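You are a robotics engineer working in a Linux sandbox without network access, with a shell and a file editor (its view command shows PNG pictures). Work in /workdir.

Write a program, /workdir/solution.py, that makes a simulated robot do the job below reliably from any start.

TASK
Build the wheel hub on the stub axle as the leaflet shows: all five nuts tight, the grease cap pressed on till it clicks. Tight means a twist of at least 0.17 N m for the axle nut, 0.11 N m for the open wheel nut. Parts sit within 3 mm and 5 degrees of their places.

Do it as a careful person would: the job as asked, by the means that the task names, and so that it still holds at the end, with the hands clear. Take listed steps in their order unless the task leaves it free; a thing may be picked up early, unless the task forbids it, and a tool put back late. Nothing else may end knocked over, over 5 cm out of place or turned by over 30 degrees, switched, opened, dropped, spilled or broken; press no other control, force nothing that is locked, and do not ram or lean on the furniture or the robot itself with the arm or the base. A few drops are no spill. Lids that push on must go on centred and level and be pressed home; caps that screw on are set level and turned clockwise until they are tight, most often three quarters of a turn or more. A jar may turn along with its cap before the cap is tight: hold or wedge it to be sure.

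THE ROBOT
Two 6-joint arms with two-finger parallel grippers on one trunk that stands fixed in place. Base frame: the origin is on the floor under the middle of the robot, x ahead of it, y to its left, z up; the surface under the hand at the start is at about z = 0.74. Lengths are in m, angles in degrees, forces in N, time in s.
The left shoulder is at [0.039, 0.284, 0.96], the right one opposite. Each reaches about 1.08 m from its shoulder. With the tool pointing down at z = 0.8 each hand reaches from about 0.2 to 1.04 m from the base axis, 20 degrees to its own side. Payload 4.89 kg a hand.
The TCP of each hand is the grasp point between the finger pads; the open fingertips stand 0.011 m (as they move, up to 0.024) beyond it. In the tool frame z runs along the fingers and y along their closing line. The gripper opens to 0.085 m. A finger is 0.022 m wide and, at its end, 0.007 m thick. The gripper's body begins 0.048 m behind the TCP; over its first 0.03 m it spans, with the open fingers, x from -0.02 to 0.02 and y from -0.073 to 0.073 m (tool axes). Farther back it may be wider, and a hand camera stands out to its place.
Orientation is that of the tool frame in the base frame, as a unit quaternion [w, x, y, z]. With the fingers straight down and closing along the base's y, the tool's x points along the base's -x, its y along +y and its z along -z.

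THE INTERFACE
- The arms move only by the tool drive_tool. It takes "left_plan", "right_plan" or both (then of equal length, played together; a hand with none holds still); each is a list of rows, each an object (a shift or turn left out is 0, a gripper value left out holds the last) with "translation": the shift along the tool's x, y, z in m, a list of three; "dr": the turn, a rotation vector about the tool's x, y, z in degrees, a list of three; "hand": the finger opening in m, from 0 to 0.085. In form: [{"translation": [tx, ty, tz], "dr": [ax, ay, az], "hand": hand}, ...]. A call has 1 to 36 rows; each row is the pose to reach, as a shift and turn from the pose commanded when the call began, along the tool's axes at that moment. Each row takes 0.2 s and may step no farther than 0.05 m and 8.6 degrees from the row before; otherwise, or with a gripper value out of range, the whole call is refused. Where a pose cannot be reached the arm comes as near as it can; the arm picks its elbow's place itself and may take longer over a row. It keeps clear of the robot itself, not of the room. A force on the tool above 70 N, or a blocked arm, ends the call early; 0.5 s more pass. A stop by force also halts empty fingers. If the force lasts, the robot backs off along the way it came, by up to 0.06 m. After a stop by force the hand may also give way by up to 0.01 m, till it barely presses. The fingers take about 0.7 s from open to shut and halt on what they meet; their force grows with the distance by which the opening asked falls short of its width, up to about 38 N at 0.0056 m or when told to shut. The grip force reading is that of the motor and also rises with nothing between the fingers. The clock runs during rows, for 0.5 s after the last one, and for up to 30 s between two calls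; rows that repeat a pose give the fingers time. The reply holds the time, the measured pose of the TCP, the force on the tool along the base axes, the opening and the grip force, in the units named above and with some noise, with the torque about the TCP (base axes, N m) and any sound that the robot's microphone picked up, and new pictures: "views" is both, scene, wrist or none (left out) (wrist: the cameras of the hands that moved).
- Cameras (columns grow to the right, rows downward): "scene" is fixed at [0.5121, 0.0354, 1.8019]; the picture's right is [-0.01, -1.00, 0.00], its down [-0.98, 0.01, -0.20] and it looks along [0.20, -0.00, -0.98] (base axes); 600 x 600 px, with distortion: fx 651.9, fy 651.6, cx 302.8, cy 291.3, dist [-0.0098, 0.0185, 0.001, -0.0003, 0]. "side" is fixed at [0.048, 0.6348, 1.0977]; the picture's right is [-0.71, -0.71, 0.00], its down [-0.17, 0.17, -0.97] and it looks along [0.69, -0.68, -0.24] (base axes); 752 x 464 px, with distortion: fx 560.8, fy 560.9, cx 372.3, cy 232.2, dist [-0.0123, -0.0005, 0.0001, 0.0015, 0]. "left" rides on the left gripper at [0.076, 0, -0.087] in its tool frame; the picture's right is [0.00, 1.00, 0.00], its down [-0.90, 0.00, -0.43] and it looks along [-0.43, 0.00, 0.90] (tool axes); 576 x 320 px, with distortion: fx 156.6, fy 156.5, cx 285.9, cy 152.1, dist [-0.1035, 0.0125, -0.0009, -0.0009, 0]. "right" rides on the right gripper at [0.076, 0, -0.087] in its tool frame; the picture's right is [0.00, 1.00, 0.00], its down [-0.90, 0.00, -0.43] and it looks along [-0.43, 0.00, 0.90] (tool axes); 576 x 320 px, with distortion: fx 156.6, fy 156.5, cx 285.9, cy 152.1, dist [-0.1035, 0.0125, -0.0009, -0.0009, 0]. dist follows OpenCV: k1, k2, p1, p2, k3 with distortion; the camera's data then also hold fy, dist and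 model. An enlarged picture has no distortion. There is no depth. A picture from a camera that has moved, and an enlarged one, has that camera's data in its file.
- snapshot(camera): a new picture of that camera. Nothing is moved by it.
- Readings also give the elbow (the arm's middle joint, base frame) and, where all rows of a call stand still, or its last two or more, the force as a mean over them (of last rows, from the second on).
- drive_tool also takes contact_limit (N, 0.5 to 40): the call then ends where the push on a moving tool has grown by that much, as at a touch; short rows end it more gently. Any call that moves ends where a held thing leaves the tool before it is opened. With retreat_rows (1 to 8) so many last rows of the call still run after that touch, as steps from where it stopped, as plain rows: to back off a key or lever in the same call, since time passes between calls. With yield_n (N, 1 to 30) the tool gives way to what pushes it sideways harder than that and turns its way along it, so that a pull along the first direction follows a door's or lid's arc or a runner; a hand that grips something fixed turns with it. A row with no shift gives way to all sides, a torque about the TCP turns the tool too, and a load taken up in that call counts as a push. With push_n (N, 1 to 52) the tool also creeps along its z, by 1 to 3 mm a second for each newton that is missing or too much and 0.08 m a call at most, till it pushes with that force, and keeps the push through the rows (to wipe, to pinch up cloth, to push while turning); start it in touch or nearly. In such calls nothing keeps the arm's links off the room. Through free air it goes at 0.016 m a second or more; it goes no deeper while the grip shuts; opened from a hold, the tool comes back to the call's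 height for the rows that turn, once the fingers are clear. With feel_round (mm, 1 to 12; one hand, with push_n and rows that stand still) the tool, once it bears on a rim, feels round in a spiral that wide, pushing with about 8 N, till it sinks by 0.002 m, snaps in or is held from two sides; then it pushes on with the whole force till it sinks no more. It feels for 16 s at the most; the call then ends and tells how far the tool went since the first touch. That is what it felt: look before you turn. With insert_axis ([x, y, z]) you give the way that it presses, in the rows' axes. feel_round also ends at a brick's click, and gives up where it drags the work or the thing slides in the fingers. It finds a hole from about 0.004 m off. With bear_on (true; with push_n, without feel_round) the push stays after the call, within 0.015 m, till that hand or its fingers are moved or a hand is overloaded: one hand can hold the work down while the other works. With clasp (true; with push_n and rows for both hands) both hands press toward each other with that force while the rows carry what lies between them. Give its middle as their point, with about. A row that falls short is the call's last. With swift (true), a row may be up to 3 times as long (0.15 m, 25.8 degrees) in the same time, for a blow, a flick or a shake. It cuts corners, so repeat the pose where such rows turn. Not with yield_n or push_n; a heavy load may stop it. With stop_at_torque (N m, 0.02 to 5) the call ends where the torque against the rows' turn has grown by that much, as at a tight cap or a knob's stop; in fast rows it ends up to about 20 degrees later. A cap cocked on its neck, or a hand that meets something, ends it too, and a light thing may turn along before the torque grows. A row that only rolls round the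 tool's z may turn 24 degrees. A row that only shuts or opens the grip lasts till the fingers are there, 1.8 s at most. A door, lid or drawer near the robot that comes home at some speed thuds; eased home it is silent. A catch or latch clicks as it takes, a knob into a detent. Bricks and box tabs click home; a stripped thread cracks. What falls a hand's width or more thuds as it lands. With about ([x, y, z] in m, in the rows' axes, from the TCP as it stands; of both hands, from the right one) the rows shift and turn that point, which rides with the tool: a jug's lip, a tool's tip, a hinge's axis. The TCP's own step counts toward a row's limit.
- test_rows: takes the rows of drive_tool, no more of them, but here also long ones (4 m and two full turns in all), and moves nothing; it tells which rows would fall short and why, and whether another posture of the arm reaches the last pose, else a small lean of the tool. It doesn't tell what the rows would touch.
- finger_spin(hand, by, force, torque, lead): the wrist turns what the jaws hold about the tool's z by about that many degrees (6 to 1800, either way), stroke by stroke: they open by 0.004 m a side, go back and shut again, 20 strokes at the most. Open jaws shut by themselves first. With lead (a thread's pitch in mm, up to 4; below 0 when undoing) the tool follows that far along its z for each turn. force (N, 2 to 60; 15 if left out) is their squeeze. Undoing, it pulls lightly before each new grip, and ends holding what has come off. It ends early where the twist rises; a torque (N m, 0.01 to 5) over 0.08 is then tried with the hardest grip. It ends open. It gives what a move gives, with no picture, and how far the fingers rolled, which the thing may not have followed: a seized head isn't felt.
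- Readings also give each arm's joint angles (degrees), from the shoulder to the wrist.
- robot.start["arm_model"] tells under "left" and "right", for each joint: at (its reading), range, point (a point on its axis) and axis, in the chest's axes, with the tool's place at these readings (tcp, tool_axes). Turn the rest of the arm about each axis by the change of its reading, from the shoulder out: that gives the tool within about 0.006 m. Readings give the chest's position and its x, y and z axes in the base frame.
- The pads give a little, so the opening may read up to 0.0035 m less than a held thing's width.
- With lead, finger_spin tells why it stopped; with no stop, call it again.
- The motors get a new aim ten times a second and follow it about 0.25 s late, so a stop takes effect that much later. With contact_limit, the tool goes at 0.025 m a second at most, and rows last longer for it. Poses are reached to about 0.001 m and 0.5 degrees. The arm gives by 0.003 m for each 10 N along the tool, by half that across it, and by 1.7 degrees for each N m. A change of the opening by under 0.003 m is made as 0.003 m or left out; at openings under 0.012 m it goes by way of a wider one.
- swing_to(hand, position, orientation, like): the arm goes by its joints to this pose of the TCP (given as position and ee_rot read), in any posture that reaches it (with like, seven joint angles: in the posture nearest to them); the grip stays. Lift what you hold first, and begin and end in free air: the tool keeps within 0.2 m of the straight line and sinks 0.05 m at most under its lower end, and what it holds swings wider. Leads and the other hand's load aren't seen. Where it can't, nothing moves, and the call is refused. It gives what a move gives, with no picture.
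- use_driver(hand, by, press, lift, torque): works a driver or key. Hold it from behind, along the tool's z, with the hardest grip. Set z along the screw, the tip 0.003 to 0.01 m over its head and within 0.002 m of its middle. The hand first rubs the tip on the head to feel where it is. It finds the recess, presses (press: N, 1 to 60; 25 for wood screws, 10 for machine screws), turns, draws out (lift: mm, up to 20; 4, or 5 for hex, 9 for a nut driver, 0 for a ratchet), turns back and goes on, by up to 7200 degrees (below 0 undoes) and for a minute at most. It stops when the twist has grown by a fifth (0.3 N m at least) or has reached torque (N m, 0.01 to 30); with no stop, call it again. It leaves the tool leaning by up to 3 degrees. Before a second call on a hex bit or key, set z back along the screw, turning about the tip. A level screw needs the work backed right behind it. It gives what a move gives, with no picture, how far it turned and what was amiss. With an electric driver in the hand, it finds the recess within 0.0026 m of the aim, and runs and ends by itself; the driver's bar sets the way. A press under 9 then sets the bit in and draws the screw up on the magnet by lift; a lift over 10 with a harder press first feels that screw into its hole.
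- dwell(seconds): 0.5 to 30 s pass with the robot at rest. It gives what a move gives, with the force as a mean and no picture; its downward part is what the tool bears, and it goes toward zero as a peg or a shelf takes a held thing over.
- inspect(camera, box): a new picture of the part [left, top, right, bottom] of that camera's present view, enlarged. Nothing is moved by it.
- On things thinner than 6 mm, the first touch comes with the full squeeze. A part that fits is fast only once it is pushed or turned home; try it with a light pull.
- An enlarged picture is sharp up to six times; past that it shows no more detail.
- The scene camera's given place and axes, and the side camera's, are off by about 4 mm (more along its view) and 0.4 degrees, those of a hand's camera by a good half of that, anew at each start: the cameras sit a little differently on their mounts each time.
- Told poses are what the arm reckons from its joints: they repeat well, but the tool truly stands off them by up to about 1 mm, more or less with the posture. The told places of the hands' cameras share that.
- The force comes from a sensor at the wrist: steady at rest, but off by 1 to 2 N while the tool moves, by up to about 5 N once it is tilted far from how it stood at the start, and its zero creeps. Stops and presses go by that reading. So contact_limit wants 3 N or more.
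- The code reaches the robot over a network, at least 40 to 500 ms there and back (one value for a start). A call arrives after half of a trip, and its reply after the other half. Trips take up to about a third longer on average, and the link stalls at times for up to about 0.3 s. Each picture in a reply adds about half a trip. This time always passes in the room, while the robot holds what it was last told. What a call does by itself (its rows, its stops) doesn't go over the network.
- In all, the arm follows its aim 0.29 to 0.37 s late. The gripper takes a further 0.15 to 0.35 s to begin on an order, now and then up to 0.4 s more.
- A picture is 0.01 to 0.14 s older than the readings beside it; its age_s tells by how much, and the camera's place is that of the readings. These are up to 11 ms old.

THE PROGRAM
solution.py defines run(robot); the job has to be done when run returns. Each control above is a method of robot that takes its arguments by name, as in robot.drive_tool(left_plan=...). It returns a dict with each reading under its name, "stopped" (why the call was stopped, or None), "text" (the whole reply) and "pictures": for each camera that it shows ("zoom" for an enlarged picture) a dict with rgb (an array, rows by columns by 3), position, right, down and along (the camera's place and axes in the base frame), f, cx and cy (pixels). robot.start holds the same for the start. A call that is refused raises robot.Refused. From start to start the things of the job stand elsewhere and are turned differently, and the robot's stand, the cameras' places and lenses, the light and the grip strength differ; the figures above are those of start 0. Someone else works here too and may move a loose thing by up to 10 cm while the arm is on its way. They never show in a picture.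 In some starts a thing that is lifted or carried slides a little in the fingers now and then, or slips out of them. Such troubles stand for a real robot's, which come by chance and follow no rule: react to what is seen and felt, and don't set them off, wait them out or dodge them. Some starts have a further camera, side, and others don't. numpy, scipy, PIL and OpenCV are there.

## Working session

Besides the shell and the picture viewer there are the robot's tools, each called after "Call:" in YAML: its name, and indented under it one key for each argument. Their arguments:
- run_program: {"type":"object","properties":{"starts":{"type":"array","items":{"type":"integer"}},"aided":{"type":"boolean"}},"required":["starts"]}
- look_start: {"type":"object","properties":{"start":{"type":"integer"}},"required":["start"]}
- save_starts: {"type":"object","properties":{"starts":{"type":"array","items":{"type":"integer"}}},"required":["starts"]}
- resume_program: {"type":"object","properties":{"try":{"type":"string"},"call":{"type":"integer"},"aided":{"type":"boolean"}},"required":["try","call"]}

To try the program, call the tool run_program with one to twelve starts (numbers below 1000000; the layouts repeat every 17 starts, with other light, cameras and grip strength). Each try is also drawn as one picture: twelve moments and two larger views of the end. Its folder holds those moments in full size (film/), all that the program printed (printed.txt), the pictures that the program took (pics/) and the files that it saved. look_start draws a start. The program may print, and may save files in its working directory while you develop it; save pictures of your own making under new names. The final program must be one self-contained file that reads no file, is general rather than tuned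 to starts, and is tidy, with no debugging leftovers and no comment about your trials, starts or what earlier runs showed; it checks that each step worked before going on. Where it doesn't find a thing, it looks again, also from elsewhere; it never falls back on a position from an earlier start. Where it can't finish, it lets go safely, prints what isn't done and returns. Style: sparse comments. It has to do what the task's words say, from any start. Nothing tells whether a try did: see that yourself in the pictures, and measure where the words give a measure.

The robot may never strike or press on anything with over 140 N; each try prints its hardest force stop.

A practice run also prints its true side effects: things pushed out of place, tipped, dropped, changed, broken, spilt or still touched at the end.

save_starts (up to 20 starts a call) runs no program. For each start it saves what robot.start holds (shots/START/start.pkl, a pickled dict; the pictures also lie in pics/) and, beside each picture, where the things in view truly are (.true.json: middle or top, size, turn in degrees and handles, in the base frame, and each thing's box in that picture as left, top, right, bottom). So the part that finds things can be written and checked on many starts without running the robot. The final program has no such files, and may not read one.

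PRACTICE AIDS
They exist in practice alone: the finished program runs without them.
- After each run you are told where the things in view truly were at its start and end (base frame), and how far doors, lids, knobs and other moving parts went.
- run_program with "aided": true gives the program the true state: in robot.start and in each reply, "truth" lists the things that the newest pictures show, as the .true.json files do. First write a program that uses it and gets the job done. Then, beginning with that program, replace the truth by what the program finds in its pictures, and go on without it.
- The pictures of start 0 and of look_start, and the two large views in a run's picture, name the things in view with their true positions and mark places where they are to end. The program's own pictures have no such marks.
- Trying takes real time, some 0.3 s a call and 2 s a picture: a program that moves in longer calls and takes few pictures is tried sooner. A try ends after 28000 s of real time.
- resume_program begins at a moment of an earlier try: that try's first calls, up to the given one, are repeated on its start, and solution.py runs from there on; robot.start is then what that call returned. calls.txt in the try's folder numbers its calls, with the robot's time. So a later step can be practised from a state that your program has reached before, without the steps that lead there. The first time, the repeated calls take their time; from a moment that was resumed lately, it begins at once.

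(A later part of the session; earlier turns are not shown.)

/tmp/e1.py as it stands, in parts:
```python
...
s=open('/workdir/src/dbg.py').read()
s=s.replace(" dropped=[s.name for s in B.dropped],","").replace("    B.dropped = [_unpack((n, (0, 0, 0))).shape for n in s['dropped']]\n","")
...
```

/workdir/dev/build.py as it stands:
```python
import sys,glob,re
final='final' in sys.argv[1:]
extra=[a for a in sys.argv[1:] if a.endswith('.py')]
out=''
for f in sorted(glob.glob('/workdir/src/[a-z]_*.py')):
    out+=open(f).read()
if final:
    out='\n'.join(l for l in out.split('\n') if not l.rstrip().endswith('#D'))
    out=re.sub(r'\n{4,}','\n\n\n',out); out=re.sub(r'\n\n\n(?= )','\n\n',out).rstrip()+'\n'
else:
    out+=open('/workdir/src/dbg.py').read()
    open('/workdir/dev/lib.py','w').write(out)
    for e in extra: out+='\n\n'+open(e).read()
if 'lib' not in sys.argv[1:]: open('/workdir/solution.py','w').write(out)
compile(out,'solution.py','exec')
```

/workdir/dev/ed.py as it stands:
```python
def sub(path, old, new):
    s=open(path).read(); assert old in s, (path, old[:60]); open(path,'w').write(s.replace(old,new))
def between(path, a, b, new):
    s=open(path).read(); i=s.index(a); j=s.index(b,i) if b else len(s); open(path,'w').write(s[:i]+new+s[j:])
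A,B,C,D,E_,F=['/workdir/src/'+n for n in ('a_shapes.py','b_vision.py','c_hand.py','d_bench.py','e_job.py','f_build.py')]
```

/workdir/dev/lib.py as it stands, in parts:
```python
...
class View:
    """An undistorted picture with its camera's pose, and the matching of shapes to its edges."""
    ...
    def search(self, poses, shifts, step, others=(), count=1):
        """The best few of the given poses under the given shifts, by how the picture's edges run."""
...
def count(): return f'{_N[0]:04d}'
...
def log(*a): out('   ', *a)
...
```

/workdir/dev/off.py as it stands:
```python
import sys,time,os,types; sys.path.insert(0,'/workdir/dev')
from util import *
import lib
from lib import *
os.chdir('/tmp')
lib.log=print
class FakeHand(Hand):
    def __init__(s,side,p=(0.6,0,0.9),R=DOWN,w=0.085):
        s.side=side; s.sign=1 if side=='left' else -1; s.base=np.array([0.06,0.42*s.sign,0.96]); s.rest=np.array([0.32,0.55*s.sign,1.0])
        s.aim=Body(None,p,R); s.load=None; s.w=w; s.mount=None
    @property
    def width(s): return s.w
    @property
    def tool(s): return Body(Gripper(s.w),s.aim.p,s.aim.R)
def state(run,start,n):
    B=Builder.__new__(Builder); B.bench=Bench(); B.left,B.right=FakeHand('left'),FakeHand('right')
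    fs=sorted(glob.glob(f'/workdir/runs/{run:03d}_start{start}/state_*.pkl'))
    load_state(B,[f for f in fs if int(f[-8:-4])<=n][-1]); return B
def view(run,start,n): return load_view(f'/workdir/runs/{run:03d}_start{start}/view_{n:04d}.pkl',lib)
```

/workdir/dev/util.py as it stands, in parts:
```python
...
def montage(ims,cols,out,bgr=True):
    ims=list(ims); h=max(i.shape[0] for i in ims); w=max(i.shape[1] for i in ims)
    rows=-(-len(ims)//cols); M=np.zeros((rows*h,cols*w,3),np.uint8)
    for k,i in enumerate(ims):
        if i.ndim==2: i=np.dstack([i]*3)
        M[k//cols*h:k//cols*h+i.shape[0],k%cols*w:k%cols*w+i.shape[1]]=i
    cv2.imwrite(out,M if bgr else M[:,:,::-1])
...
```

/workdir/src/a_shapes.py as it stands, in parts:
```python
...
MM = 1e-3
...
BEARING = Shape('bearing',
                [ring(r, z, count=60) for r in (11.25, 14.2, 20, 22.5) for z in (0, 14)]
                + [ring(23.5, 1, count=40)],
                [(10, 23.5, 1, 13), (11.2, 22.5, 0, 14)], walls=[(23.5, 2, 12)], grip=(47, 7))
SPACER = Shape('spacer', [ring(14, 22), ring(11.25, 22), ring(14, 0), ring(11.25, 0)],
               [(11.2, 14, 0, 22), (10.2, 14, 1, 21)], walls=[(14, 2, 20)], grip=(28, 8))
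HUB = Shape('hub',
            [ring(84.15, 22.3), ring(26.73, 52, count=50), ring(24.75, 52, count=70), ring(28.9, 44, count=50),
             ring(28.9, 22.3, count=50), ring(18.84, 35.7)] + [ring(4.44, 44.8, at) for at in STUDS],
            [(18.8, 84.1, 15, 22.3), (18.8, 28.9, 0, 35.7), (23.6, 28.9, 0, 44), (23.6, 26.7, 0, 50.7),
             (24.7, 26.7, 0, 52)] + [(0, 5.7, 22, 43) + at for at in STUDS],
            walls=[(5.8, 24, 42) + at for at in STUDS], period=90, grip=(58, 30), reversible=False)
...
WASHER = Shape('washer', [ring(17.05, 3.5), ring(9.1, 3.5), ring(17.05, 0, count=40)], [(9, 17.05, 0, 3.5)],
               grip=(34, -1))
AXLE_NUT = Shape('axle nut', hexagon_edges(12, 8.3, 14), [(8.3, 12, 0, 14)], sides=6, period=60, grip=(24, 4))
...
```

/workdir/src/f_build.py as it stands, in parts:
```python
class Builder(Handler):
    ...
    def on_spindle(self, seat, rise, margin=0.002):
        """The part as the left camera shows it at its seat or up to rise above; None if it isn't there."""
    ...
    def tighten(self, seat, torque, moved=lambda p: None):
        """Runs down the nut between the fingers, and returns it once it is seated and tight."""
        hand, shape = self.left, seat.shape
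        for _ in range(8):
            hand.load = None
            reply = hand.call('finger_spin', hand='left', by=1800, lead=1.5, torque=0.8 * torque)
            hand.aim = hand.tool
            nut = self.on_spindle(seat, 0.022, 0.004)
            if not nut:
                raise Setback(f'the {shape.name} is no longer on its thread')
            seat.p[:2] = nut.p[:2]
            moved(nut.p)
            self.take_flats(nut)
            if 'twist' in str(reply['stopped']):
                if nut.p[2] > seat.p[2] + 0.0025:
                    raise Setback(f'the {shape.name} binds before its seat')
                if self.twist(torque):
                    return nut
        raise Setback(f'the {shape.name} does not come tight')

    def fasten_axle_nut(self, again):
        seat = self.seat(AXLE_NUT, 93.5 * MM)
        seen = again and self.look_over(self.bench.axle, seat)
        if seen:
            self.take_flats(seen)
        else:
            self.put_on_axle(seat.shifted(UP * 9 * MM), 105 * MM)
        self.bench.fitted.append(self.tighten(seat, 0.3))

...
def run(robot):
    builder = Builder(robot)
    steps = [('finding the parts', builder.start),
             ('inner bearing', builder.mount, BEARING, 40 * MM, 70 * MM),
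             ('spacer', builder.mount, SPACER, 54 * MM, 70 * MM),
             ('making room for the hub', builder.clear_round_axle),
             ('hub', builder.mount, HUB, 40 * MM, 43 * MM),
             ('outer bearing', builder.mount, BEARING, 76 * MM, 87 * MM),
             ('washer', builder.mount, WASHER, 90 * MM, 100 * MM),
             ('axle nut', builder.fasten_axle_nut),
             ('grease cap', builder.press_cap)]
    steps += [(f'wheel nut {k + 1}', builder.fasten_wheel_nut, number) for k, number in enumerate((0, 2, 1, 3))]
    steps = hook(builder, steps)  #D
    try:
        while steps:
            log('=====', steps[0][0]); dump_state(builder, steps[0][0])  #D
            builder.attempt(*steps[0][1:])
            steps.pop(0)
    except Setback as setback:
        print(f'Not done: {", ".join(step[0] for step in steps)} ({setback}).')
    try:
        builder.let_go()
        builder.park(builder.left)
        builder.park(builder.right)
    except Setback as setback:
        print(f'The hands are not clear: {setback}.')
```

```bash
cd /workdir && cat > dev/chk.py <<'E'
import sys,re,glob
import numpy as np
for run in sys.argv[1:]:
    for d in sorted(glob.glob(f'/workdir/runs/{int(run):03d}_start*'),key=lambda s:int(s.split('start')[1])):
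        L=open(d+'/log.txt').read()
        tw=[max(map(float,m.split())) for m in re.findall(r'twists \[([^\]]*)\]',L)]
        heard=re.findall(r'heard: ([^|\n]*)',L)
        hs={}
        for h in heard: hs[h.strip()[:28]]=hs.get(h.strip()[:28],0)+1
        F=[np.linalg.norm(list(map(float,m.split()))) for m in re.findall(r' F \[([^\]]*)\]',L)]
        print(d.split('/')[-1],'twists',np.round(tw,2),hs,'feel',L.count('feel_round'),'tamp',len(re.findall(r"contact_limit': (12|20|30)",L)),'maxF',round(max(F)),re.findall(r'SETBACK (.*)',L))
E
python3 dev/chk.py 18 20; cat dev/stats.py; python3 dev/stats.py 20
```

```text
018_start41 twists [0.33 0.33 0.33 0.34 0.32] {'snap': 1} feel 0 tamp 0 maxF 24 ['the wheel nut is not where it was seen']
018_start42 twists [0.34 0.34 0.36 0.32 0.37 0.34] {'snap': 1} feel 1 tamp 0 maxF 24 []
018_start43 twists [0.29 0.33 0.37 0.32 0.31 0.36] {'snap': 1} feel 0 tamp 1 maxF 24 []
018_start44 twists [0.31 0.34 0.33 0.35 0.33 0.31] {'snap': 1} feel 0 tamp 0 maxF 24 ['the bearing slipped out of the fingers']
018_start45 twists [0.31 0.35 0.36 0.34 0.33 0.35] {'snap': 1} feel 0 tamp 0 maxF 24 ['the spacer does not come to rest on the table']
018_start46 twists [0.3  0.36 0.3  0.36 0.32] {'snap': 1} feel 0 tamp 0 maxF 24 []
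018_start47 twists [0.32 0.32 0.33 0.38 0.33 0.32 0.34] {'snap': 1, 'thud': 1} feel 0 tamp 1 maxF 24 ['the bearing slipped out of the fingers', 'the wheel nut slipped out of the fingers', 'the wheel nut slipped out of the fingers', 'the wheel nut slipped out of the fingers']
018_start48 twists [0.3  0.35 0.4  0.33 0.36 0.33] {'snap': 1} feel 0 tamp 2 maxF 24 ['the bearing is not where it was seen', 'the wheel nut slipped out of the fingers', 'the wheel nut slipped out of the fingers']
018_start49 twists [0.35 0.3  0.34 0.35 0.34] {'snap': 1} feel 0 tamp 1 maxF 24 []
018_start50 twists [0.33 0.34 0.35 0.34 0.32 0.31] {'snap': 1} feel 0 tamp 1 maxF 24 ['the wheel nut slipped out of the fingers']
018_start51 twists [0.33 0.33 0.33 0.32 0.36 0.32] {'snap': 1} feel 0 tamp 2 maxF 24 ['the axle nut is not where it was seen']
018_start52 twists [0.28 0.33 0.35 0.3  0.3  0.36] {'snap': 1} feel 0 tamp 0 maxF 24 []
020_start53 twists [0.33 0.36 0.36 0.27 0.32] {'snap': 1} feel 0 tamp 0 maxF 24 ['the bearing is not where it was seen']
020_start54 twists [0.32 0.34 0.36 0.32 0.29] {'snap': 1} feel 0 tamp 0 maxF 23 []
020_start55 twists [0.33 0.35 0.33 0.37 0.31 0.35] {'thud': 1, 'snap': 1} feel 0 tamp 0 maxF 24 ['the hub slipped out of the fingers']
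020_start56 twists [0.33 0.28 0.32 0.32 0.31] {'snap': 1} feel 0 tamp 0 maxF 24 []
020_start57 twists [0.32 0.32 0.33 0.34 0.37 0.36] {'snap': 1} feel 0 tamp 1 maxF 24 ['the grease cap is not where it was seen']
020_start58 twists [0.3  0.34 0.32 0.36 0.33 0.34] {'snap': 1} feel 0 tamp 0 maxF 24 []
020_start59 twists [0.3  0.33 0.33 0.29 0.32 0.3  0.31] {'snap': 1} feel 0 tamp 0 maxF 24 ['the bearing is not where it was seen']
020_start60 twists [] {} feel 0 tamp 0 maxF 7 ['the fingers did not close squarely on the bearing', 'neither hand gets at the bearing', 'neither hand gets at the bearing', 'the bearing is not where it was seen', 'neither hand gets at the bearing', 'neither hand gets at the bearing', 'the bearing is not where it was seen', 'neither hand gets at the bearing', 'neither hand gets at the bearing', 'the bearing is not where it was seen']
020_start61 twists [0.29 0.33 0.32 0.33 0.32 0.39] {'snap': 1} feel 0 tamp 1 maxF 24 ['the bearing slipped out of the fingers']
020_start62 twists [0.31 0.38 0.36 0.34 0.36 0.4 ] {'snap': 1} feel 0 tamp 0 maxF 23 []
020_start63 twists [0.3  0.33 0.34 0.28 0.38 0.43] {'snap': 1} feel 0 tamp 0 maxF 14 ['the wheel nut slipped out of the fingers']
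020_start64 twists [0.33 0.31 0.36 0.3  0.35 0.35] {'snap': 1} feel 1 tamp 0 maxF 24 ['the wheel nut is not where it was seen']
import sys,re,glob,collections,numpy as np
S=collections.defaultdict(list)
for run in sys.argv[1:]:
  for f in sorted(glob.glob(f'/workdir/runs/{int(run):03d}_start*/log.txt')):
    tag=f.split('/')[-2][1:].replace('_start',':')
    for l in open(f):
        w=l.split()
        if not w or l[0]=='[': continue
        if w[0]=='mount': S['mount'].append((float(w[-1]),tag))
        elif w[0] in('spindle','axle','load','stud','look'):
            m=re.findall(r'<([a-z ]+) \[.*?m ([\d.]+)>',l)[-1]; S[w[0]+' '+m[0]].append((float(m[1]),tag))
        elif w[0]=='lowered':
            S['lowest '+re.search(r'<([a-z ]+) \[',l).group(1)].append((float(w[-1]),tag))
for k in sorted(S):
    v=sorted(S[k])
    if k.startswith('lowest'): print(f'{k:20s}',len(v),dict(collections.Counter(round(a) for a,_ in v)))
    else: print(f'{k:20s}',len(v),'med',v[len(v)//2][0],' '.join(f'{a:.2f}' for a,t in v[:12]))
axle stub axle       24 med 0.96 0.86 0.88 0.89 0.89 0.89 0.93 0.93 0.93 0.93 0.94 0.95 0.95
load axle nut        11 med 0.98 0.96 0.96 0.96 0.96 0.98 0.98 0.98 0.98 0.99 0.99 1.00
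load bearing         23 med 0.97 0.93 0.94 0.95 0.95 0.96 0.96 0.96 0.97 0.97 0.97 0.97 0.97
load grease cap      12 med 0.83 0.79 0.79 0.80 0.81 0.82 0.83 0.83 0.83 0.83 0.84 0.84 0.92
load hub             13 med 0.84 0.79 0.79 0.82 0.84 0.84 0.84 0.84 0.85 0.86 0.87 0.87 0.88
load spacer          12 med 0.93 0.90 0.90 0.91 0.92 0.92 0.92 0.93 0.93 0.94 0.95 0.97 0.99
load washer          11 med 0.92 0.90 0.91 0.92 0.92 0.92 0.92 0.94 0.94 0.95 0.95 0.98
load wheel nut       44 med 0.99 0.88 0.90 0.90 0.90 0.91 0.93 0.93 0.94 0.95 0.95 0.95 0.95
look axle nut        15 med 0.99 0.92 0.93 0.94 0.95 0.95 0.95 0.96 0.99 0.99 0.99 0.99 0.99
look bearing         39 med 0.96 0.15 0.18 0.25 0.29 0.41 0.66 0.91 0.91 0.91 0.93 0.94 0.94
look grease cap      20 med 0.89 0.15 0.68 0.75 0.78 0.85 0.85 0.86 0.87 0.88 0.88 0.89 0.89
look hub             13 med 0.87 0.83 0.84 0.86 0.86 0.87 0.87 0.87 0.87 0.87 0.88 0.88 0.89
look spacer          16 med 0.95 0.85 0.89 0.91 0.92 0.93 0.93 0.94 0.94 0.95 0.95 0.95 0.97
look washer          12 med 0.98 0.89 0.96 0.97 0.98 0.98 0.98 0.98 0.98 0.98 0.98 0.98 1.00
look wheel nut       75 med 0.95 0.08 0.79 0.84 0.84 0.86 0.87 0.88 0.88 0.88 0.90 0.90 0.91
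lowest axle nut      11 {103: 9, 104: 2}
lowest bearing       23 {40: 10, 41: 1, 69: 1, 86: 7, 87: 4}
lowest grease cap    11 {86: 7, 87: 4}
lowest hub           12 {41: 11, 42: 1}
lowest spacer        12 {54: 6, 55: 6}
lowest washer        11 {92: 2, 93: 4, 94: 2, 96: 2, 97: 1}
lowest wheel nut     45 {72: 1, 73: 35, 74: 8, 84: 1}
mount                24 med 1.0 0.76 0.91 0.91 0.94 0.97 0.97 0.97 0.97 0.98 0.98 0.98 0.99
spindle axle nut     42 med 0.94 0.82 0.86 0.86 0.91 0.91 0.91 0.91 0.92 0.92 0.93 0.93 0.93
spindle bearing      49 med 0.85 0.23 0.24 0.25 0.25 0.36 0.37 0.37 0.38 0.39 0.41 0.41 0.41
spindle grease cap   13 med 0.95 0.31 0.31 0.94 0.94 0.94 0.95 0.95 0.95 0.95 0.95 0.95 0.96
spindle hub          14 med 0.88 0.31 0.32 0.83 0.84 0.85 0.85 0.86 0.88 0.88 0.88 0.88 0.88
spindle spacer       12 med 0.95 0.90 0.92 0.93 0.93 0.94 0.94 0.95 0.95 0.95 0.96 0.97 0.98
spindle washer       11 med 0.91 0.81 0.88 0.88 0.90 0.91 0.91 0.92 0.93 0.93 0.93 0.94
spindle wheel nut    136 med 0.93 0.25 0.25 0.26 0.34 0.66 0.72 0.72 0.77 0.82 0.83 0.83 0.83
stud stud            44 med 0.96 0.86 0.88 0.90 0.91 0.92 0.92 0.93 0.93 0.94 0.94 0.94 0.95
```

```bash
cd /workdir && grep -h 'twists\|=====.*nut' runs/020_start55/log.txt runs/020_start59/log.txt runs/020_start63/log.txt | cut -c1-200; grep -H 'look <grease' runs/020_*/log.txt | grep -E 'm 0\.[67][0-9]> \[' | cut -c1-250; grep -H 'spindle <wheel' runs/020_*/log.txt | grep -E 'm 0\.[67]' | cut -c1-200; grep -B3 -A3 feel_round runs/020_start64/log.txt | cut -c1-250
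```

```text
    ===== axle nut
    twists [0.   0.24 0.24 0.24 0.21 0.26 0.21 0.25 0.21 0.26 0.31 0.27 0.25 0.28 0.3  0.2  0.3  0.23 0.28 0.33] rest 0.0033333333333333335
    twists [0.   0.25 0.28 0.35 0.31] rest 0.01
    ===== wheel nut 1
    twists [0.   0.21 0.33] rest -0.013333333333333334
    ===== wheel nut 2
    twists [0.   0.22 0.27 0.37] rest -0.02
    ===== wheel nut 3
    twists [0.   0.23 0.31] rest -0.006666666666666667
    ===== wheel nut 4
    twists [0.   0.14 0.19 0.21 0.35] rest 0.013333333333333334
    ===== axle nut
    twists [0.   0.21 0.25 0.23 0.27 0.27 0.22 0.26 0.24 0.25 0.29 0.27 0.24 0.28 0.26 0.3  0.29 0.27 0.23 0.25] rest 0.013333333333333334
    twists [0.   0.25 0.27 0.28 0.26 0.28 0.28 0.3  0.26 0.29 0.27 0.26 0.27 0.22 0.28 0.32 0.27 0.33 0.29 0.33] rest 0.02
    twists [0.   0.23 0.28 0.28 0.29 0.29 0.33 0.28 0.28 0.26 0.33 0.29 0.32 0.18 0.25 0.22 0.29 0.3  0.32] rest 0.02666666666666667
    ===== wheel nut 1
    twists [0.   0.16 0.21 0.28 0.29] rest 0.01
    ===== wheel nut 2
    twists [0.   0.16 0.22 0.28 0.32] rest 0.01
    ===== wheel nut 3
    twists [0.   0.16 0.24 0.3 ] rest 0.016666666666666666
    ===== wheel nut 4
    twists [0.   0.17 0.31] rest 0.0
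    ===== axle nut
    twists [0.   0.24 0.23 0.2  0.22 0.23 0.23 0.23 0.24 0.22 0.24 0.21 0.25 0.28 0.21 0.27 0.21 0.28 0.3  0.29] rest 0.013333333333333334
    twists [0.   0.26 0.33 0.31] rest 0.006666666666666667
    ===== wheel nut 1
    twists [0.   0.17 0.34] rest -0.01
    ===== wheel nut 2
    twists [0.   0.23 0.28] rest -0.0033333333333333335
    ===== wheel nut 3
    twists [0.   0.18 0.25 0.38] rest -0.0033333333333333335
    ===== wheel nut 4
    twists [0.   0.19 0.31 0.43] rest -0.006666666666666667
runs/020_start56/log.txt:    look <grease cap [ 895.5 -195.9  739.2] yaw -1.7 lean [ 0. -0.] m 0.94> -> <grease cap [ 891.1 -196.5  740.5] yaw 0.3 lean [-0.   0.1] m 0.68> [0.68, 0.6, 0.36, 0.27]
runs/020_start57/log.txt:    look <grease cap [937.6 -37.7 739.5] yaw -1.6 lean [-0.  -0.1] m 0.91> -> <grease cap [936.  -36.6 740.4] yaw -0.0 lean [0. 0.] m 0.78> [0.78, 0.53, 0.24, 0.44]
runs/020_start61/log.txt:    look <grease cap [980.9 -13.9 739.4] yaw 0.0 lean [ 0.  -0.1] m 0.89> -> <grease cap [980.8 -13.1 740.9] yaw -0.0 lean [0.1 0. ] m 0.75> [0.75, 0.54, 0.3, 0.27]
runs/020_start56/log.txt:    spindle <wheel nut [783.4 119.2 803.4] yaw 5.2 lean [-0.5  0.1] m 0.77> off [ 0.09 -1.43  0.18]
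runs/020_start63/log.txt:    spindle <wheel nut [826.3 240.8 802.4] yaw 7.4 lean [ 0.1 -0.2] m 0.72> off [ 0.71 -1.13  0.14]
runs/020_start63/log.txt:    spindle <wheel nut [711.  162.2 802. ] yaw 2.9 lean [-0.1  0.1] m 0.72> off [-0.3   1.14 -0.33]
runs/020_start64/log.txt:    spindle <wheel nut [654.9 172.8 803.5] yaw 12.4 lean [-0.3 -0.3] m 0.66> off [0.78 0.42 0.24]
[282] 629.5 L drive_ n4  {'contact_limit': 8} [790.3 130.  862.2] yaw -14.7 [-0.6 -0.2] F [-0.3  1.  -0.6] T [-0.16 -0.03  0.  ] w 18.7 g 27.9 
[283] 631.1 L drive_ n12  {'contact_limit': 6} [789.4 129.9 856.7] yaw -14.7 [-0.6 -0. ] F [ 0.2  1.1 -0.9] T [-0.16  0.04 -0.01] w 18.7 g 27.1 stopped in row 5 (left hand): CONTACT
    lowered <wheel nut [788.8 129.8 823.2] yaw 15.1 lean [-0.2 -0. ] m 1.00> off [-0.54  0.44] lowest 83.9
[284] 647.1 L drive_ n3  {'push_n': 10, 'feel_round': 2} [788.8 130.  845.8] yaw -14.4 [-0.3 -0.8] F [0.2 1.1 7. ] T [-0.25 -0.04 -0.02] w 18.7 g 27.6 the left tool went since the first touch: [-0.0003, 0.0001, -0.0003] | stopped in row 3 (left hand)
[285] 648.5 L drive_ n4  {'contact_limit': 6} [788.9 130.  845.8] yaw -14.4 [-0.2 -0.6] F [-1.3  1.5  0.3] T [-0.17 -0.07 -0.04] w 18.7 g 27.4 stopped in row 4 (left hand): CONTACT
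    lowered <wheel nut [788.6 130.2 812.3] yaw 15.5 lean [ 0.2 -0.5] m 1.00> off [-0.82  0.7 ] lowest 73.0
[286] 712.5 L finger   {'hand': 'left', 'by': 1800, 'lead': 1.5, 'torque': 0.17600000000000002} [788.2 131.5 841.6] yaw -164.4 [-0.4 -0.3] F [ 0.4  1.2 -0.8] T [-0.17  0.05 -0.01] w 29.3 g 0.0 fingers rolled: 1050.0 | strokes: 7
```

```bash
cd /workdir; awk '/===== axle nut/{f=1} /===== grease/{f=0} f' runs/020_start59/log.txt | cut -c1-330 | sed -n '14,75p'
```

```text
[228] 415.2 L drive_ n3  {'contact_limit': 8} [822.2 250.4 879. ] yaw -3.2 [-0.1 -0.2] F [ 0.1  0.4 -0.3] T [-0.05  0.01  0.02] w 24.0 g 22.8 
[229] 417.5 L drive_ n9  {'contact_limit': 6} [821.1 250.3 869.6] yaw -3.2 [-0.1 -0.2] F [-0.5  0.6  1.3] T [-0.02 -0.01  0.02] w 24.0 g 22.3 stopped in row 9 (left hand): CONTACT
    lowered <axle nut [820.6 250.3 841.7] yaw 26.7 lean [-0.1  0.1] m 1.00> off [-0.23  0.19] lowest 103.3
[230] 484.0 L finger   {'hand': 'left', 'by': 1800, 'lead': 1.5, 'torque': 0.24} [820.4 250.6 865. ] yaw -152.9 [-0.4  1. ] F [-1.1  0.2  0. ] T [-0.01 -0.16  0.02] w 37.2 g 0.1 fingers rolled: 1050.0 | strokes: 7
    spindle <axle nut [819.3 250.  837. ] yaw -2.9 lean [-0.1  0.2] m 0.96> off [-1.59 -0.1   5.16]
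[232] 485.4 L drive_ n2  {'contact_limit': 8} [819.4 249.9 864.9] yaw -153.0 [-0.1 -0.1] F [-0.8 -0.1  0.5] T [ 0.02 -0.09  0.02] w 37.2 g 0.1 
[233] 550.1 L finger   {'hand': 'left', 'by': 1800, 'lead': 1.5, 'torque': 0.24} [819.9 250.8 862.6] yaw -152.5 [-0.9  0.5] F [-0.8 -0.   0.1] T [ 0.04 -0.12  0.02] w 37.2 g 0.0 fingers rolled: 900.0 | strokes: 6
    spindle <axle nut [819.4 250.2 833.6] yaw -2.4 lean [-0.2  0.1] m 0.96> off [0.1  0.19 1.75]
[235] 551.6 L drive_ n2  {'contact_limit': 8} [819.8 250.3 861.5] yaw -152.5 [0.2 0.1] F [-0.5  0.1  0.3] T [-0.02 -0.05  0.  ] w 37.2 g 0.1 
[236] 588.4 L finger   {'hand': 'left', 'by': 1800, 'lead': 1.5, 'torque': 0.24} [820.2 250.4 861.4] yaw 26.5 [ 0.6 -0.3] F [-0.6  0.5  0.2] T [-0.02 -0.11  0.02] w 37.2 g 0.1 fingers rolled: 225.0 | strokes: 4 | stopped: the twist at the wrist rose to the torque asked for
    spindle <axle nut [820.8 250.8 832.4] yaw -4.0 lean [ 0.1 -0.3] m 0.95> off [1.4  0.53 0.56]
[238] 589.9 L drive_ n2  {'contact_limit': 8} [820.1 250.4 860.3] yaw 26.0 [ 0.1 -0.1] F [-1.  -0.1  0.5] T [ 0.03 -0.14  0.02] w 37.2 g 0.0 
[239] 590.8 L drive_ n1   [820.1 250.4 860.3] yaw 26.0 [0.2 0.1] F [-0.8  0.1  0.7] T [ 0.03 -0.15  0.01] w 37.2 g 0.0 
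[240] 591.8 L drive_ n1   [820.1 250.4 860.3] yaw 26.0 [0.2 0.1] F [-0.8  0.1  0.7] T [-0.03 -0.11  0.01] w 37.2 g 0.1 
[241] 592.7 L drive_ n1   [820.1 250.4 860.3] yaw 26.0 [0.2 0.1] F [-0.8  0.1  0.7] T [-0.03 -0.07  0.02] w 37.2 g 0.0 
[242] 594.2 L drive_ n1 h0  [820.9 251.  860.3] yaw 26.0 [ 0.1 -0.1] F [-0.1  0.   0.5] T [ 0.03 -0.05  0.01] w 24.0 g 22.9 
[243] 595.2 L drive_ n1   [820.9 251.  860.3] yaw 26.0 [ 0.1 -0.1] F [0.3 0.  0.4] T [-0.04 -0.07  0.02] w 24.0 g 22.0 
[244] 596.3 L drive_ n2   [820.9 251.  860.3] yaw 25.4 [ 0.1 -0.1] F [-0.1 -0.2  0.7] T [ 0.04 -0.03  0.22] w 24.0 g 23.0 
[245] 597.4 L drive_ n2   [820.9 251.  860.3] yaw 24.6 [ 0.1 -0.1] F [-0.3 -0.4  0.4] T [ 0.03 -0.03  0.26] w 24.0 g 22.7 
[246] 598.6 L drive_ n2   [820.9 251.  860.3] yaw 23.4 [ 0.2 -0.2] F [-0.6 -0.2  0.3] T [-0.01 -0.06  0.24] w 24.0 g 23.3 
[247] 599.7 L drive_ n2   [820.8 250.9 860.3] yaw 22.1 [ 0.  -0.2] F [1.3 1.4 0.5] T [ 0.   -0.15  0.28] w 24.0 g 22.7 
[248] 600.8 L drive_ n2   [820.9 250.9 860.3] yaw 21.1 [ 0.  -0.1] F [1.5 1.2 0.2] T [ 0.18 -0.22  0.28] w 24.0 g 23.1 
[249] 602.0 L drive_ n2   [820.8 250.9 860.3] yaw 20.4 [ 0.  -0.1] F [1.9 1.4 0.5] T [ 0.02 -0.09  0.23] w 24.0 g 23.1 
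[250] 603.1 L drive_ n2   [820.8 250.9 860.3] yaw 19.3 [-0.1 -0.2] F [2.  1.1 0.5] T [ 0.08 -0.11  0.27] w 24.0 g 22.5 
[251] 604.2 L drive_ n2   [820.8 250.9 860.3] yaw 18.1 [-0.1 -0.1] F [2.  1.2 0.2] T [ 0.23 -0.16  0.25] w 24.4 g 22.9 
[252] 605.4 L drive_ n2   [820.8 250.9 860.3] yaw 17.0 [-0.1 -0.1] F [1.5 1.4 0.2] T [ 0.06 -0.17  0.26] w 24.4 g 22.4 
[253] 606.5 L drive_ n2   [820.9 250.8 860.3] yaw 15.9 [-0.1 -0. ] F [ 4.2 -0.4  0.5] T [ 0.06 -0.14  0.3 ] w 24.4 g 22.5 
[254] 607.6 L drive_ n2   [820.9 250.8 860.3] yaw 15.2 [ 0. -0.] F [ 3.7 -0.3  0.4] T [-0.09 -0.23  0.28] w 24.4 g 23.1 
[255] 608.8 L drive_ n2   [820.8 250.8 860.3] yaw 14.1 [-0.1 -0.2] F [ 3.7 -1.2  0.8] T [ 0.15 -0.24  0.25] w 24.4 g 23.3 
[256] 609.9 L drive_ n2   [820.8 250.8 860.3] yaw 12.9 [0.1 0.1] F [ 3.5 -0.5  0.5] T [ 0.07 -0.31  0.29] w 24.4 g 23.1 
[257] 611.0 L drive_ n2   [820.7 250.8 860.3] yaw 12.3 [ 0.  -0.1] F [ 3.6 -0.9  0.2] T [-0.01 -0.17  0.27] w 24.4 g 22.8 
[258] 612.1 L drive_ n2   [820.6 250.7 860.2] yaw 10.9 [ 0.1 -0.3] F [ 4.  -0.2  0.1] T [-0.02 -0.16  0.31] w 24.4 g 22.2 
[259] 613.3 L drive_ n2   [820.6 250.6 860.2] yaw 9.8 [0.2 0.1] F [ 3.7 -0.6  0.2] T [ 0.02 -0.28  0.3 ] w 24.4 g 22.8 
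[260] 614.4 L drive_ n2   [820.5 250.7 860.2] yaw 8.9 [ 0. -0.] F [ 3.5 -0.8  0.4] T [ 0.17 -0.29  0.28] w 24.9 g 23.0 
[261] 615.6 L drive_ n2   [820.5 250.6 860.2] yaw 7.8 [-0.   0.1] F [ 3.7 -0.1  0.3] T [ 0.02 -0.24  0.24] w 24.9 g 23.1 
[262] 616.8 L drive_ n2   [820.4 250.7 860.2] yaw 7.2 [-0.1 -0. ] F [4.  0.9 0.5] T [-0.15 -0.14  0.26] w 24.9 g 22.7 
    twists [0.   0.21 0.25 0.23 0.27 0.27 0.22 0.26 0.24 0.25 0.29 0.27 0.24 0.28 0.26 0.3  0.29 0.27 0.23 0.25] rest 0.013333333333333334
[263] 618.5 L drive_ n1 h38  [820.4 250.6 860.3] yaw 7.5 [-0.1 -0. ] F [-0.8  0.3  0.2] T [-0.03 -0.1   0.02] w 38.1 g 0.0 
[264] 631.3 L finger   {'hand': 'left', 'by': 1800, 'lead': 1.5, 'torque': 0.24} [820.4 250.6 860.5] yaw 7.3 [0.1 0.1] F [-0.5  0.6  0.5] T [-0.06 -0.07  0.01] w 37.6 g 0.0 fingers rolled: 0.0 | strokes: 2 | stopped: the twist at the wrist rose to the torque asked for
    spindle <axle nut [821.  250.7 832. ] yaw -21.1 lean [ 0.  -0.6] m 0.94> off [ 0.25 -0.06  0.19]
[266] 632.7 L drive_ n2  {'contact_limit': 8} [820.3 250.2 859.4] yaw 8.9 [-0.   0.1] F [-0.7  0.2  0.4] T [-0.01 -0.08  0.02] w 37.6 g 0.2 
[267] 633.6 L drive_ n1   [820.3 250.2 859.5] yaw 8.8 [-0.   0.1] F [-0.8  0.1  0.3] T [ 0.03 -0.08  0.02] w 37.6 g 0.1 
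[268] 634.6 L drive_ n1   [820.3 250.2 859.5] yaw 8.8 [0.1 0.1] F [-0.9  0.   0.3] T [-0.01 -0.1   0.02] w 37.6 g 0.1 
[269] 635.5 L drive_ n1   [820.3 250.2 859.5] yaw 8.8 [0.1 0.1] F [-0.8  0.   0.3] T [ 0.02 -0.11  0.02] w 37.6 g 0.0 
[270] 637.0 L drive_ n1 h0  [820.3 250.2 859.5] yaw 8.9 [0.1 0.1] F [-0.9  0.1  0.4] T [ 0.   -0.11  0.02] w 24.0 g 22.4 
[271] 638.0 L drive_ n1   [820.3 250.2 859.5] yaw 8.9 [0.1 0.1] F [-0.9  0.2  0.4] T [ 0.   -0.09  0.01] w 24.0 g 22.9 
[272] 639.1 L drive_ n2   [820.3 250.2 859.5] yaw 8.3 [-0.   0.1] F [-0.8 -0.2  0.5] T [ 0.   -0.08  0.27] w 24.0 g 22.5 
[273] 640.2 L drive_ n2   [820.3 250.2 859.5] yaw 7.5 [-0.   0.2] F [-3.2 -1.5  0.4] T [ 0.   -0.1   0.29] w 24.0 g 22.8 
[274] 641.4 L drive_ n2   [820.4 250.2 859.5] yaw 6.3 [-0.   0.2] F [-2.6 -1.6  0.3] T [-0.03 -0.12  0.3 ] w 24.0 g 22.5 
[275] 642.5 L drive_ n2   [820.4 250.3 859.5] yaw 5.2 [-0.2  0.1] F [-3.8 -2.   0.2] T [ 0.07 -0.2   0.28] w 24.4 g 22.9 
[276] 643.7 L drive_ n2   [820.4 250.3 859.5] yaw 4.1 [-0.2 -0.1] F [-3.4 -1.8  0.2] T [-0.13 -0.07  0.3 ] w 24.4 g 22.7 
[277] 644.8 L drive_ n2   [820.4 250.3 859.5] yaw 3.3 [-0.2 -0. ] F [-4.1 -1.6 -0.1] T [-0.02 -0.22  0.3 ] w 24.4 g 22.2 
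[278] 645.9 L drive_ n2   [820.4 250.2 859.5] yaw 2.2 [-0.2  0.1] F [-4.  -1.5  0.6] T [-0.06 -0.17  0.32] w 24.4 g 22.6 
[279] 647.0 L drive_ n2   [820.5 250.2 859.5] yaw 1.1 [-0.1 -0.1] F [-3.2 -2.3  0.9] T [-0.06 -0.04  0.28] w 24.4 g 22.6 
[280] 648.2 L drive_ n2   [820.6 250.2 859.5] yaw 0.0 [-0.1 -0. ] F [-3.6 -2.4  0.2] T [-0.03 -0.12  0.31] w 24.4 g 22.6 
[281] 649.3 L drive_ n2   [820.6 250.2 859.5] yaw -1.1 [ 0. -0.] F [-5.4 -2.9  0. ] T [-0.14 -0.02  0.29] w 24.9 g 23.3 
[282] 650.5 L drive_ n2   [820.8 250.2 859.5] yaw -2.1 [0.  0.2] F [-5.3 -2.9 -0.1] T [-0.06 -0.1   0.28] w 24.9 g 22.5 
[283] 651.6 L drive_ n2   [821.  250.4 859.5] yaw -3.2 [0.1 0.2] F [-5.1 -3.3  0.2] T [-0.16  0.01  0.29] w 24.9 g 22.5 
[284] 652.7 L drive_ n2   [820.9 250.4 859.5] yaw -3.9 [0.1 0.1] F [-3.3 -1.7  0.1] T [-0.21 -0.01  0.24] w 24.9 g 23.1 
[285] 653.9 L drive_ n2   [821.  250.4 859.5] yaw -5.0 [0.1 0.1] F [-2.8 -2.3 -1.9] T [-0.02 -0.17  0.3 ] w 24.9 g 22.5 
[286] 655.0 L drive_ n2   [821.  250.4 859.5] yaw -6.1 [0.  0.1] F [-1.  -4.2 -2. ] T [-0.03 -0.21  0.34] w 24.9 g 22.9 
[287] 656.1 L drive_ n2   [821.  250.4 859.6] yaw -7.2 [ 0.1 -0.2] F [-0.3 -3.9 -1.8] T [-0.15 -0.09  0.29] w 25.3 g 23.4 
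```

```bash
cd /workdir && sed -i 's/self.tighten(seat, 0.3))/self.tighten(seat, 0.26))/; s/        for _ in range(8):\r//' src/f_build.py && python3 - <<'E'
import sys; sys.path.insert(0,'dev')
from ed import *
sub(F,"        for _ in range(8):\n            hand.load = None","        for _ in range(10):\n            hand.load = None")
from util import *
import re
ims=[]
for s,pat,kind in ((56,r'look <grease.*m 0\.68','grease'),(57,r'look <grease.*m 0\.78','grease'),(61,r'look <grease.*m 0\.75','grease'),(63,r'spindle <wheel.*m 0\.72','on'),(64,r'spindle <wheel.*m 0\.66','on')):
    n=0
    for l in open(f'runs/020_start{s}/log.txt'):
        if l[0]=='[': n=int(l[1:l.index(']')])
        elif re.search(pat,l): ims+=[cv2.imread(f) for f in glob.glob(f'runs/020_start{s}/dbg_{n+1:04d}_{kind}*')]
montage(ims,3,'/tmp/a.png')
E
```

```text
(no output)
```

View /tmp/a.png

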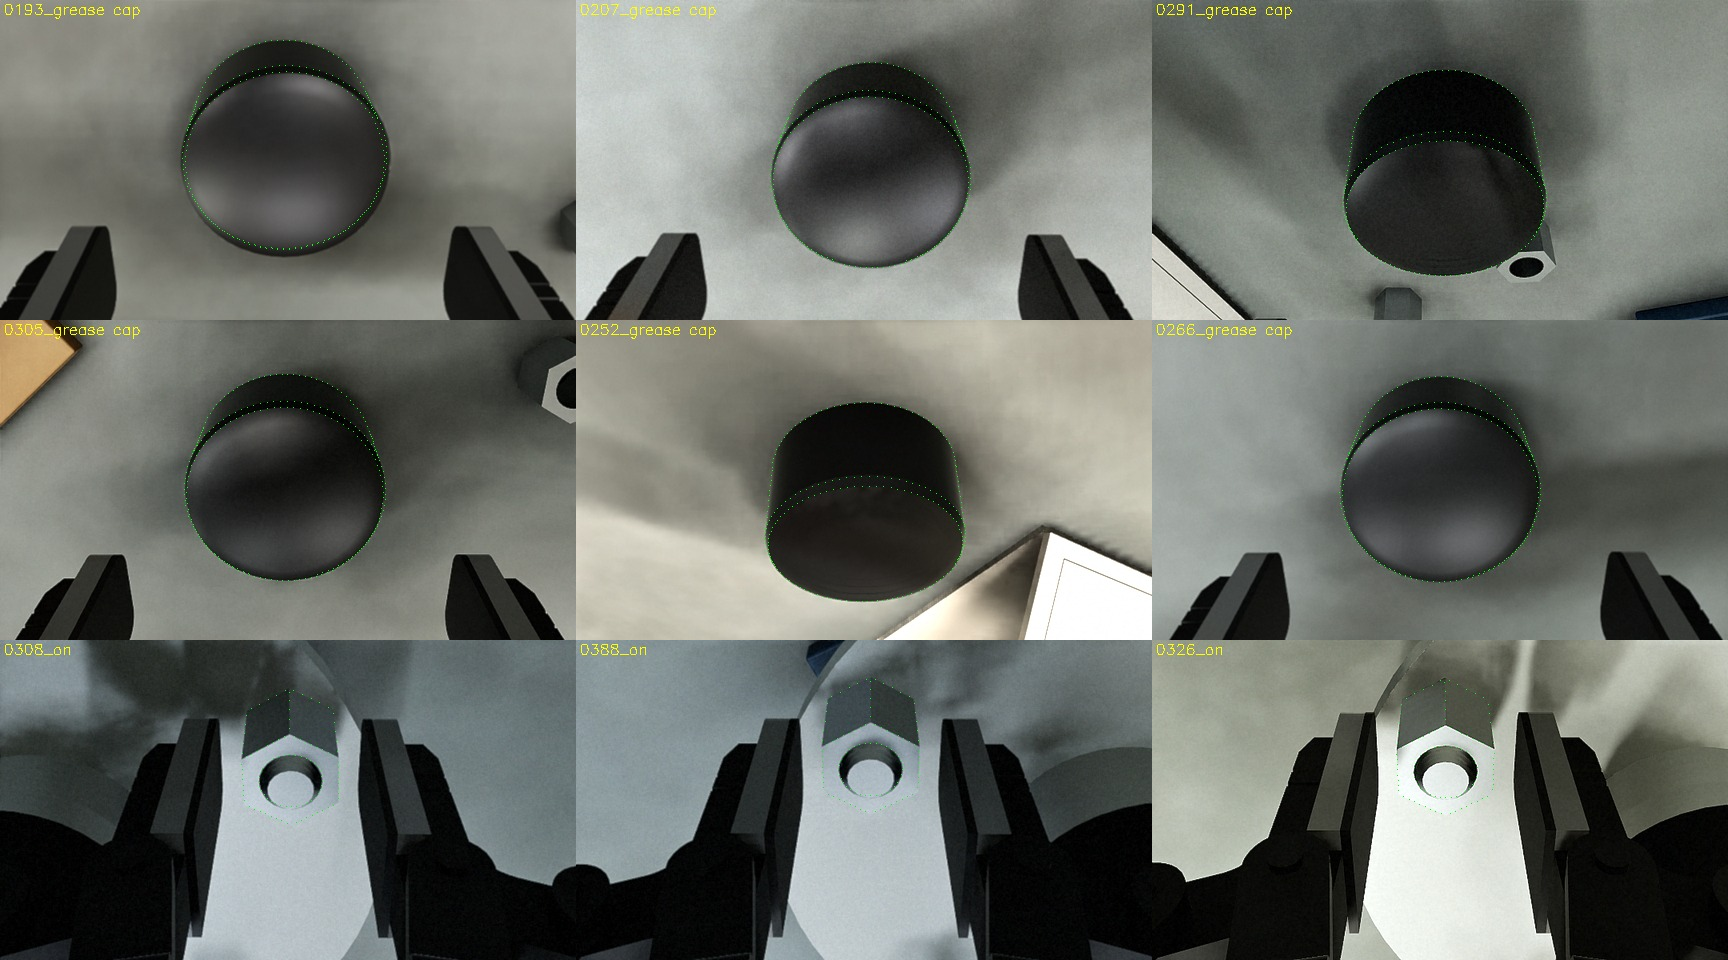

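```bash
cd /workdir && for k in 'wheel nut' 'axle nut' 'grease cap' 'washer' 'spacer' 'hub' 'bearing'; do echo "$k: $(grep -h "spindle <$k" runs/01[5-9]_*/log.txt runs/02*/log.txt | sed -E 's/.* m ([0-9.]+)>.*/\1/' | sort -n | awk '$1<0.82' | tr '\n' ' ')"; done;  for k in 'wheel nut' 'axle nut' 'grease cap' 'washer' 'spacer' 'hub' 'bearing'; do echo "look $k: $(grep -h "look <$k" runs/018_*/log.txt runs/02*/log.txt | sed -E 's/.* m ([0-9.]+)> \[.*/\1/' | sort -n | awk '$1<0.82' | tr '\n' ' ')"; done
```

```text
wheel nut: 0.25 0.25 0.26 0.26 0.27 0.31 0.32 0.32 0.34 0.38 0.45 0.65 0.66 0.72 0.72 0.77 0.79 0.80 
axle nut: 0.47 
grease cap: 0.21 0.23 0.24 0.24 0.24 0.24 0.31 0.31 
washer: 0.70 0.70 0.71 0.71 0.72 0.72 0.72 0.73 0.73 0.74 0.75 0.75 0.75 0.76 0.80 0.80 0.81 0.81 
spacer: 0.32 0.39 0.49 
hub: 0.24 0.26 0.27 0.27 0.27 0.27 0.28 0.28 0.28 0.29 0.29 0.29 0.29 0.29 0.29 0.30 0.30 0.30 0.31 0.31 0.31 0.32 
bearing: 0.23 0.24 0.25 0.25 0.28 0.29 0.36 0.37 0.37 0.38 0.39 0.41 0.41 0.41 0.41 0.42 0.42 0.43 0.43 0.44 0.44 0.44 0.45 0.45 0.45 0.46 0.46 0.46 0.50 
look wheel nut: 0.08 0.11 0.79 
look axle nut: 0.09 
look grease cap: 0.15 0.68 0.75 0.77 0.78 
look washer: 
look spacer: 
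look hub: 
look bearing: 0.15 0.18 0.24 0.25 0.29 0.41 0.66 
```

```bash
cd /workdir && python3 dev/build.py lib && grep -H "spindle <washer" runs/01[5-9]_*/log.txt runs/02*/log.txt | grep -E 'm 0\.7' | cut -d/ -f2 | uniq -c | tr '\n' ' '; cat > dev/absent.py <<'E'
import sys,re; sys.path.insert(0,'/workdir/dev')
from off import *
lib.keep=lambda *a:None
got=[]; lib.log=lambda *a: got.append(a[1])
View.draw=lambda *a:None
nxt={'spacer':(SPACER,54),'hub':(HUB,40),'outer bearing':(BEARING,76),'washer':(WASHER,90),'axle nut':(AXLE_NUT,93.5)}
res={}
for d in sorted(glob.glob('/workdir/runs/018_start*')+glob.glob('/workdir/runs/020_start*')):
    run,s=int(d.split('/')[-1][:3]),int(d.split('start')[1])
    n=last=0
    for l in open(d+'/log.txt'):
        if l[0]=='[': n=int(l[1:l.index(']')])
        elif 'spindle' in l: last=n+1
        elif '=====' in l and l.split('===== ')[1].strip() in nxt:
            name=l.split('===== ')[1].strip(); sh,h=nxt[name]
            if name=='hub': continue
            try: v=view(run,s,last)
            except Exception: continue
            B=state(run,s,n+1); B.left.view_of=lambda *a:v
            seat=B.seat(sh,h*MM); r=B.on_spindle(seat,(108.6-h)*MM)
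            res.setdefault(name,[]).append((round(got[-1].match,2),r is not None))
for k,v in res.items(): print(k,' '.join(f'{m}{"!"*ok}' for m,ok in sorted(v)))
E
python3 dev/absent.py
```

```text
     13 015_start31       1 015_start33 spacer 0.48 0.49 0.49 0.49 0.49 0.5 0.51 0.51 0.51 0.52 0.52 0.52 0.53 0.53 0.53 0.53 0.54 0.54 0.55 0.55 0.55 0.57 0.57 0.59
outer bearing 0.48 0.49 0.5 0.5 0.5 0.51 0.51 0.51 0.51 0.52 0.53 0.53 0.53 0.53 0.54 0.55 0.55 0.56 0.56 0.56 0.56 0.57 0.58 0.59
washer 0.32 0.33 0.33 0.34 0.34 0.34 0.34 0.34 0.34 0.35 0.35 0.35 0.36 0.36 0.36 0.37 0.37 0.38 0.39 0.39 0.41 0.41 0.42
axle nut 0.28 0.29 0.29 0.32 0.32 0.33 0.33 0.33 0.33 0.33 0.34 0.34 0.35 0.36 0.37 0.37 0.38 0.38 0.39 0.4 0.41 0.41 0.45
```

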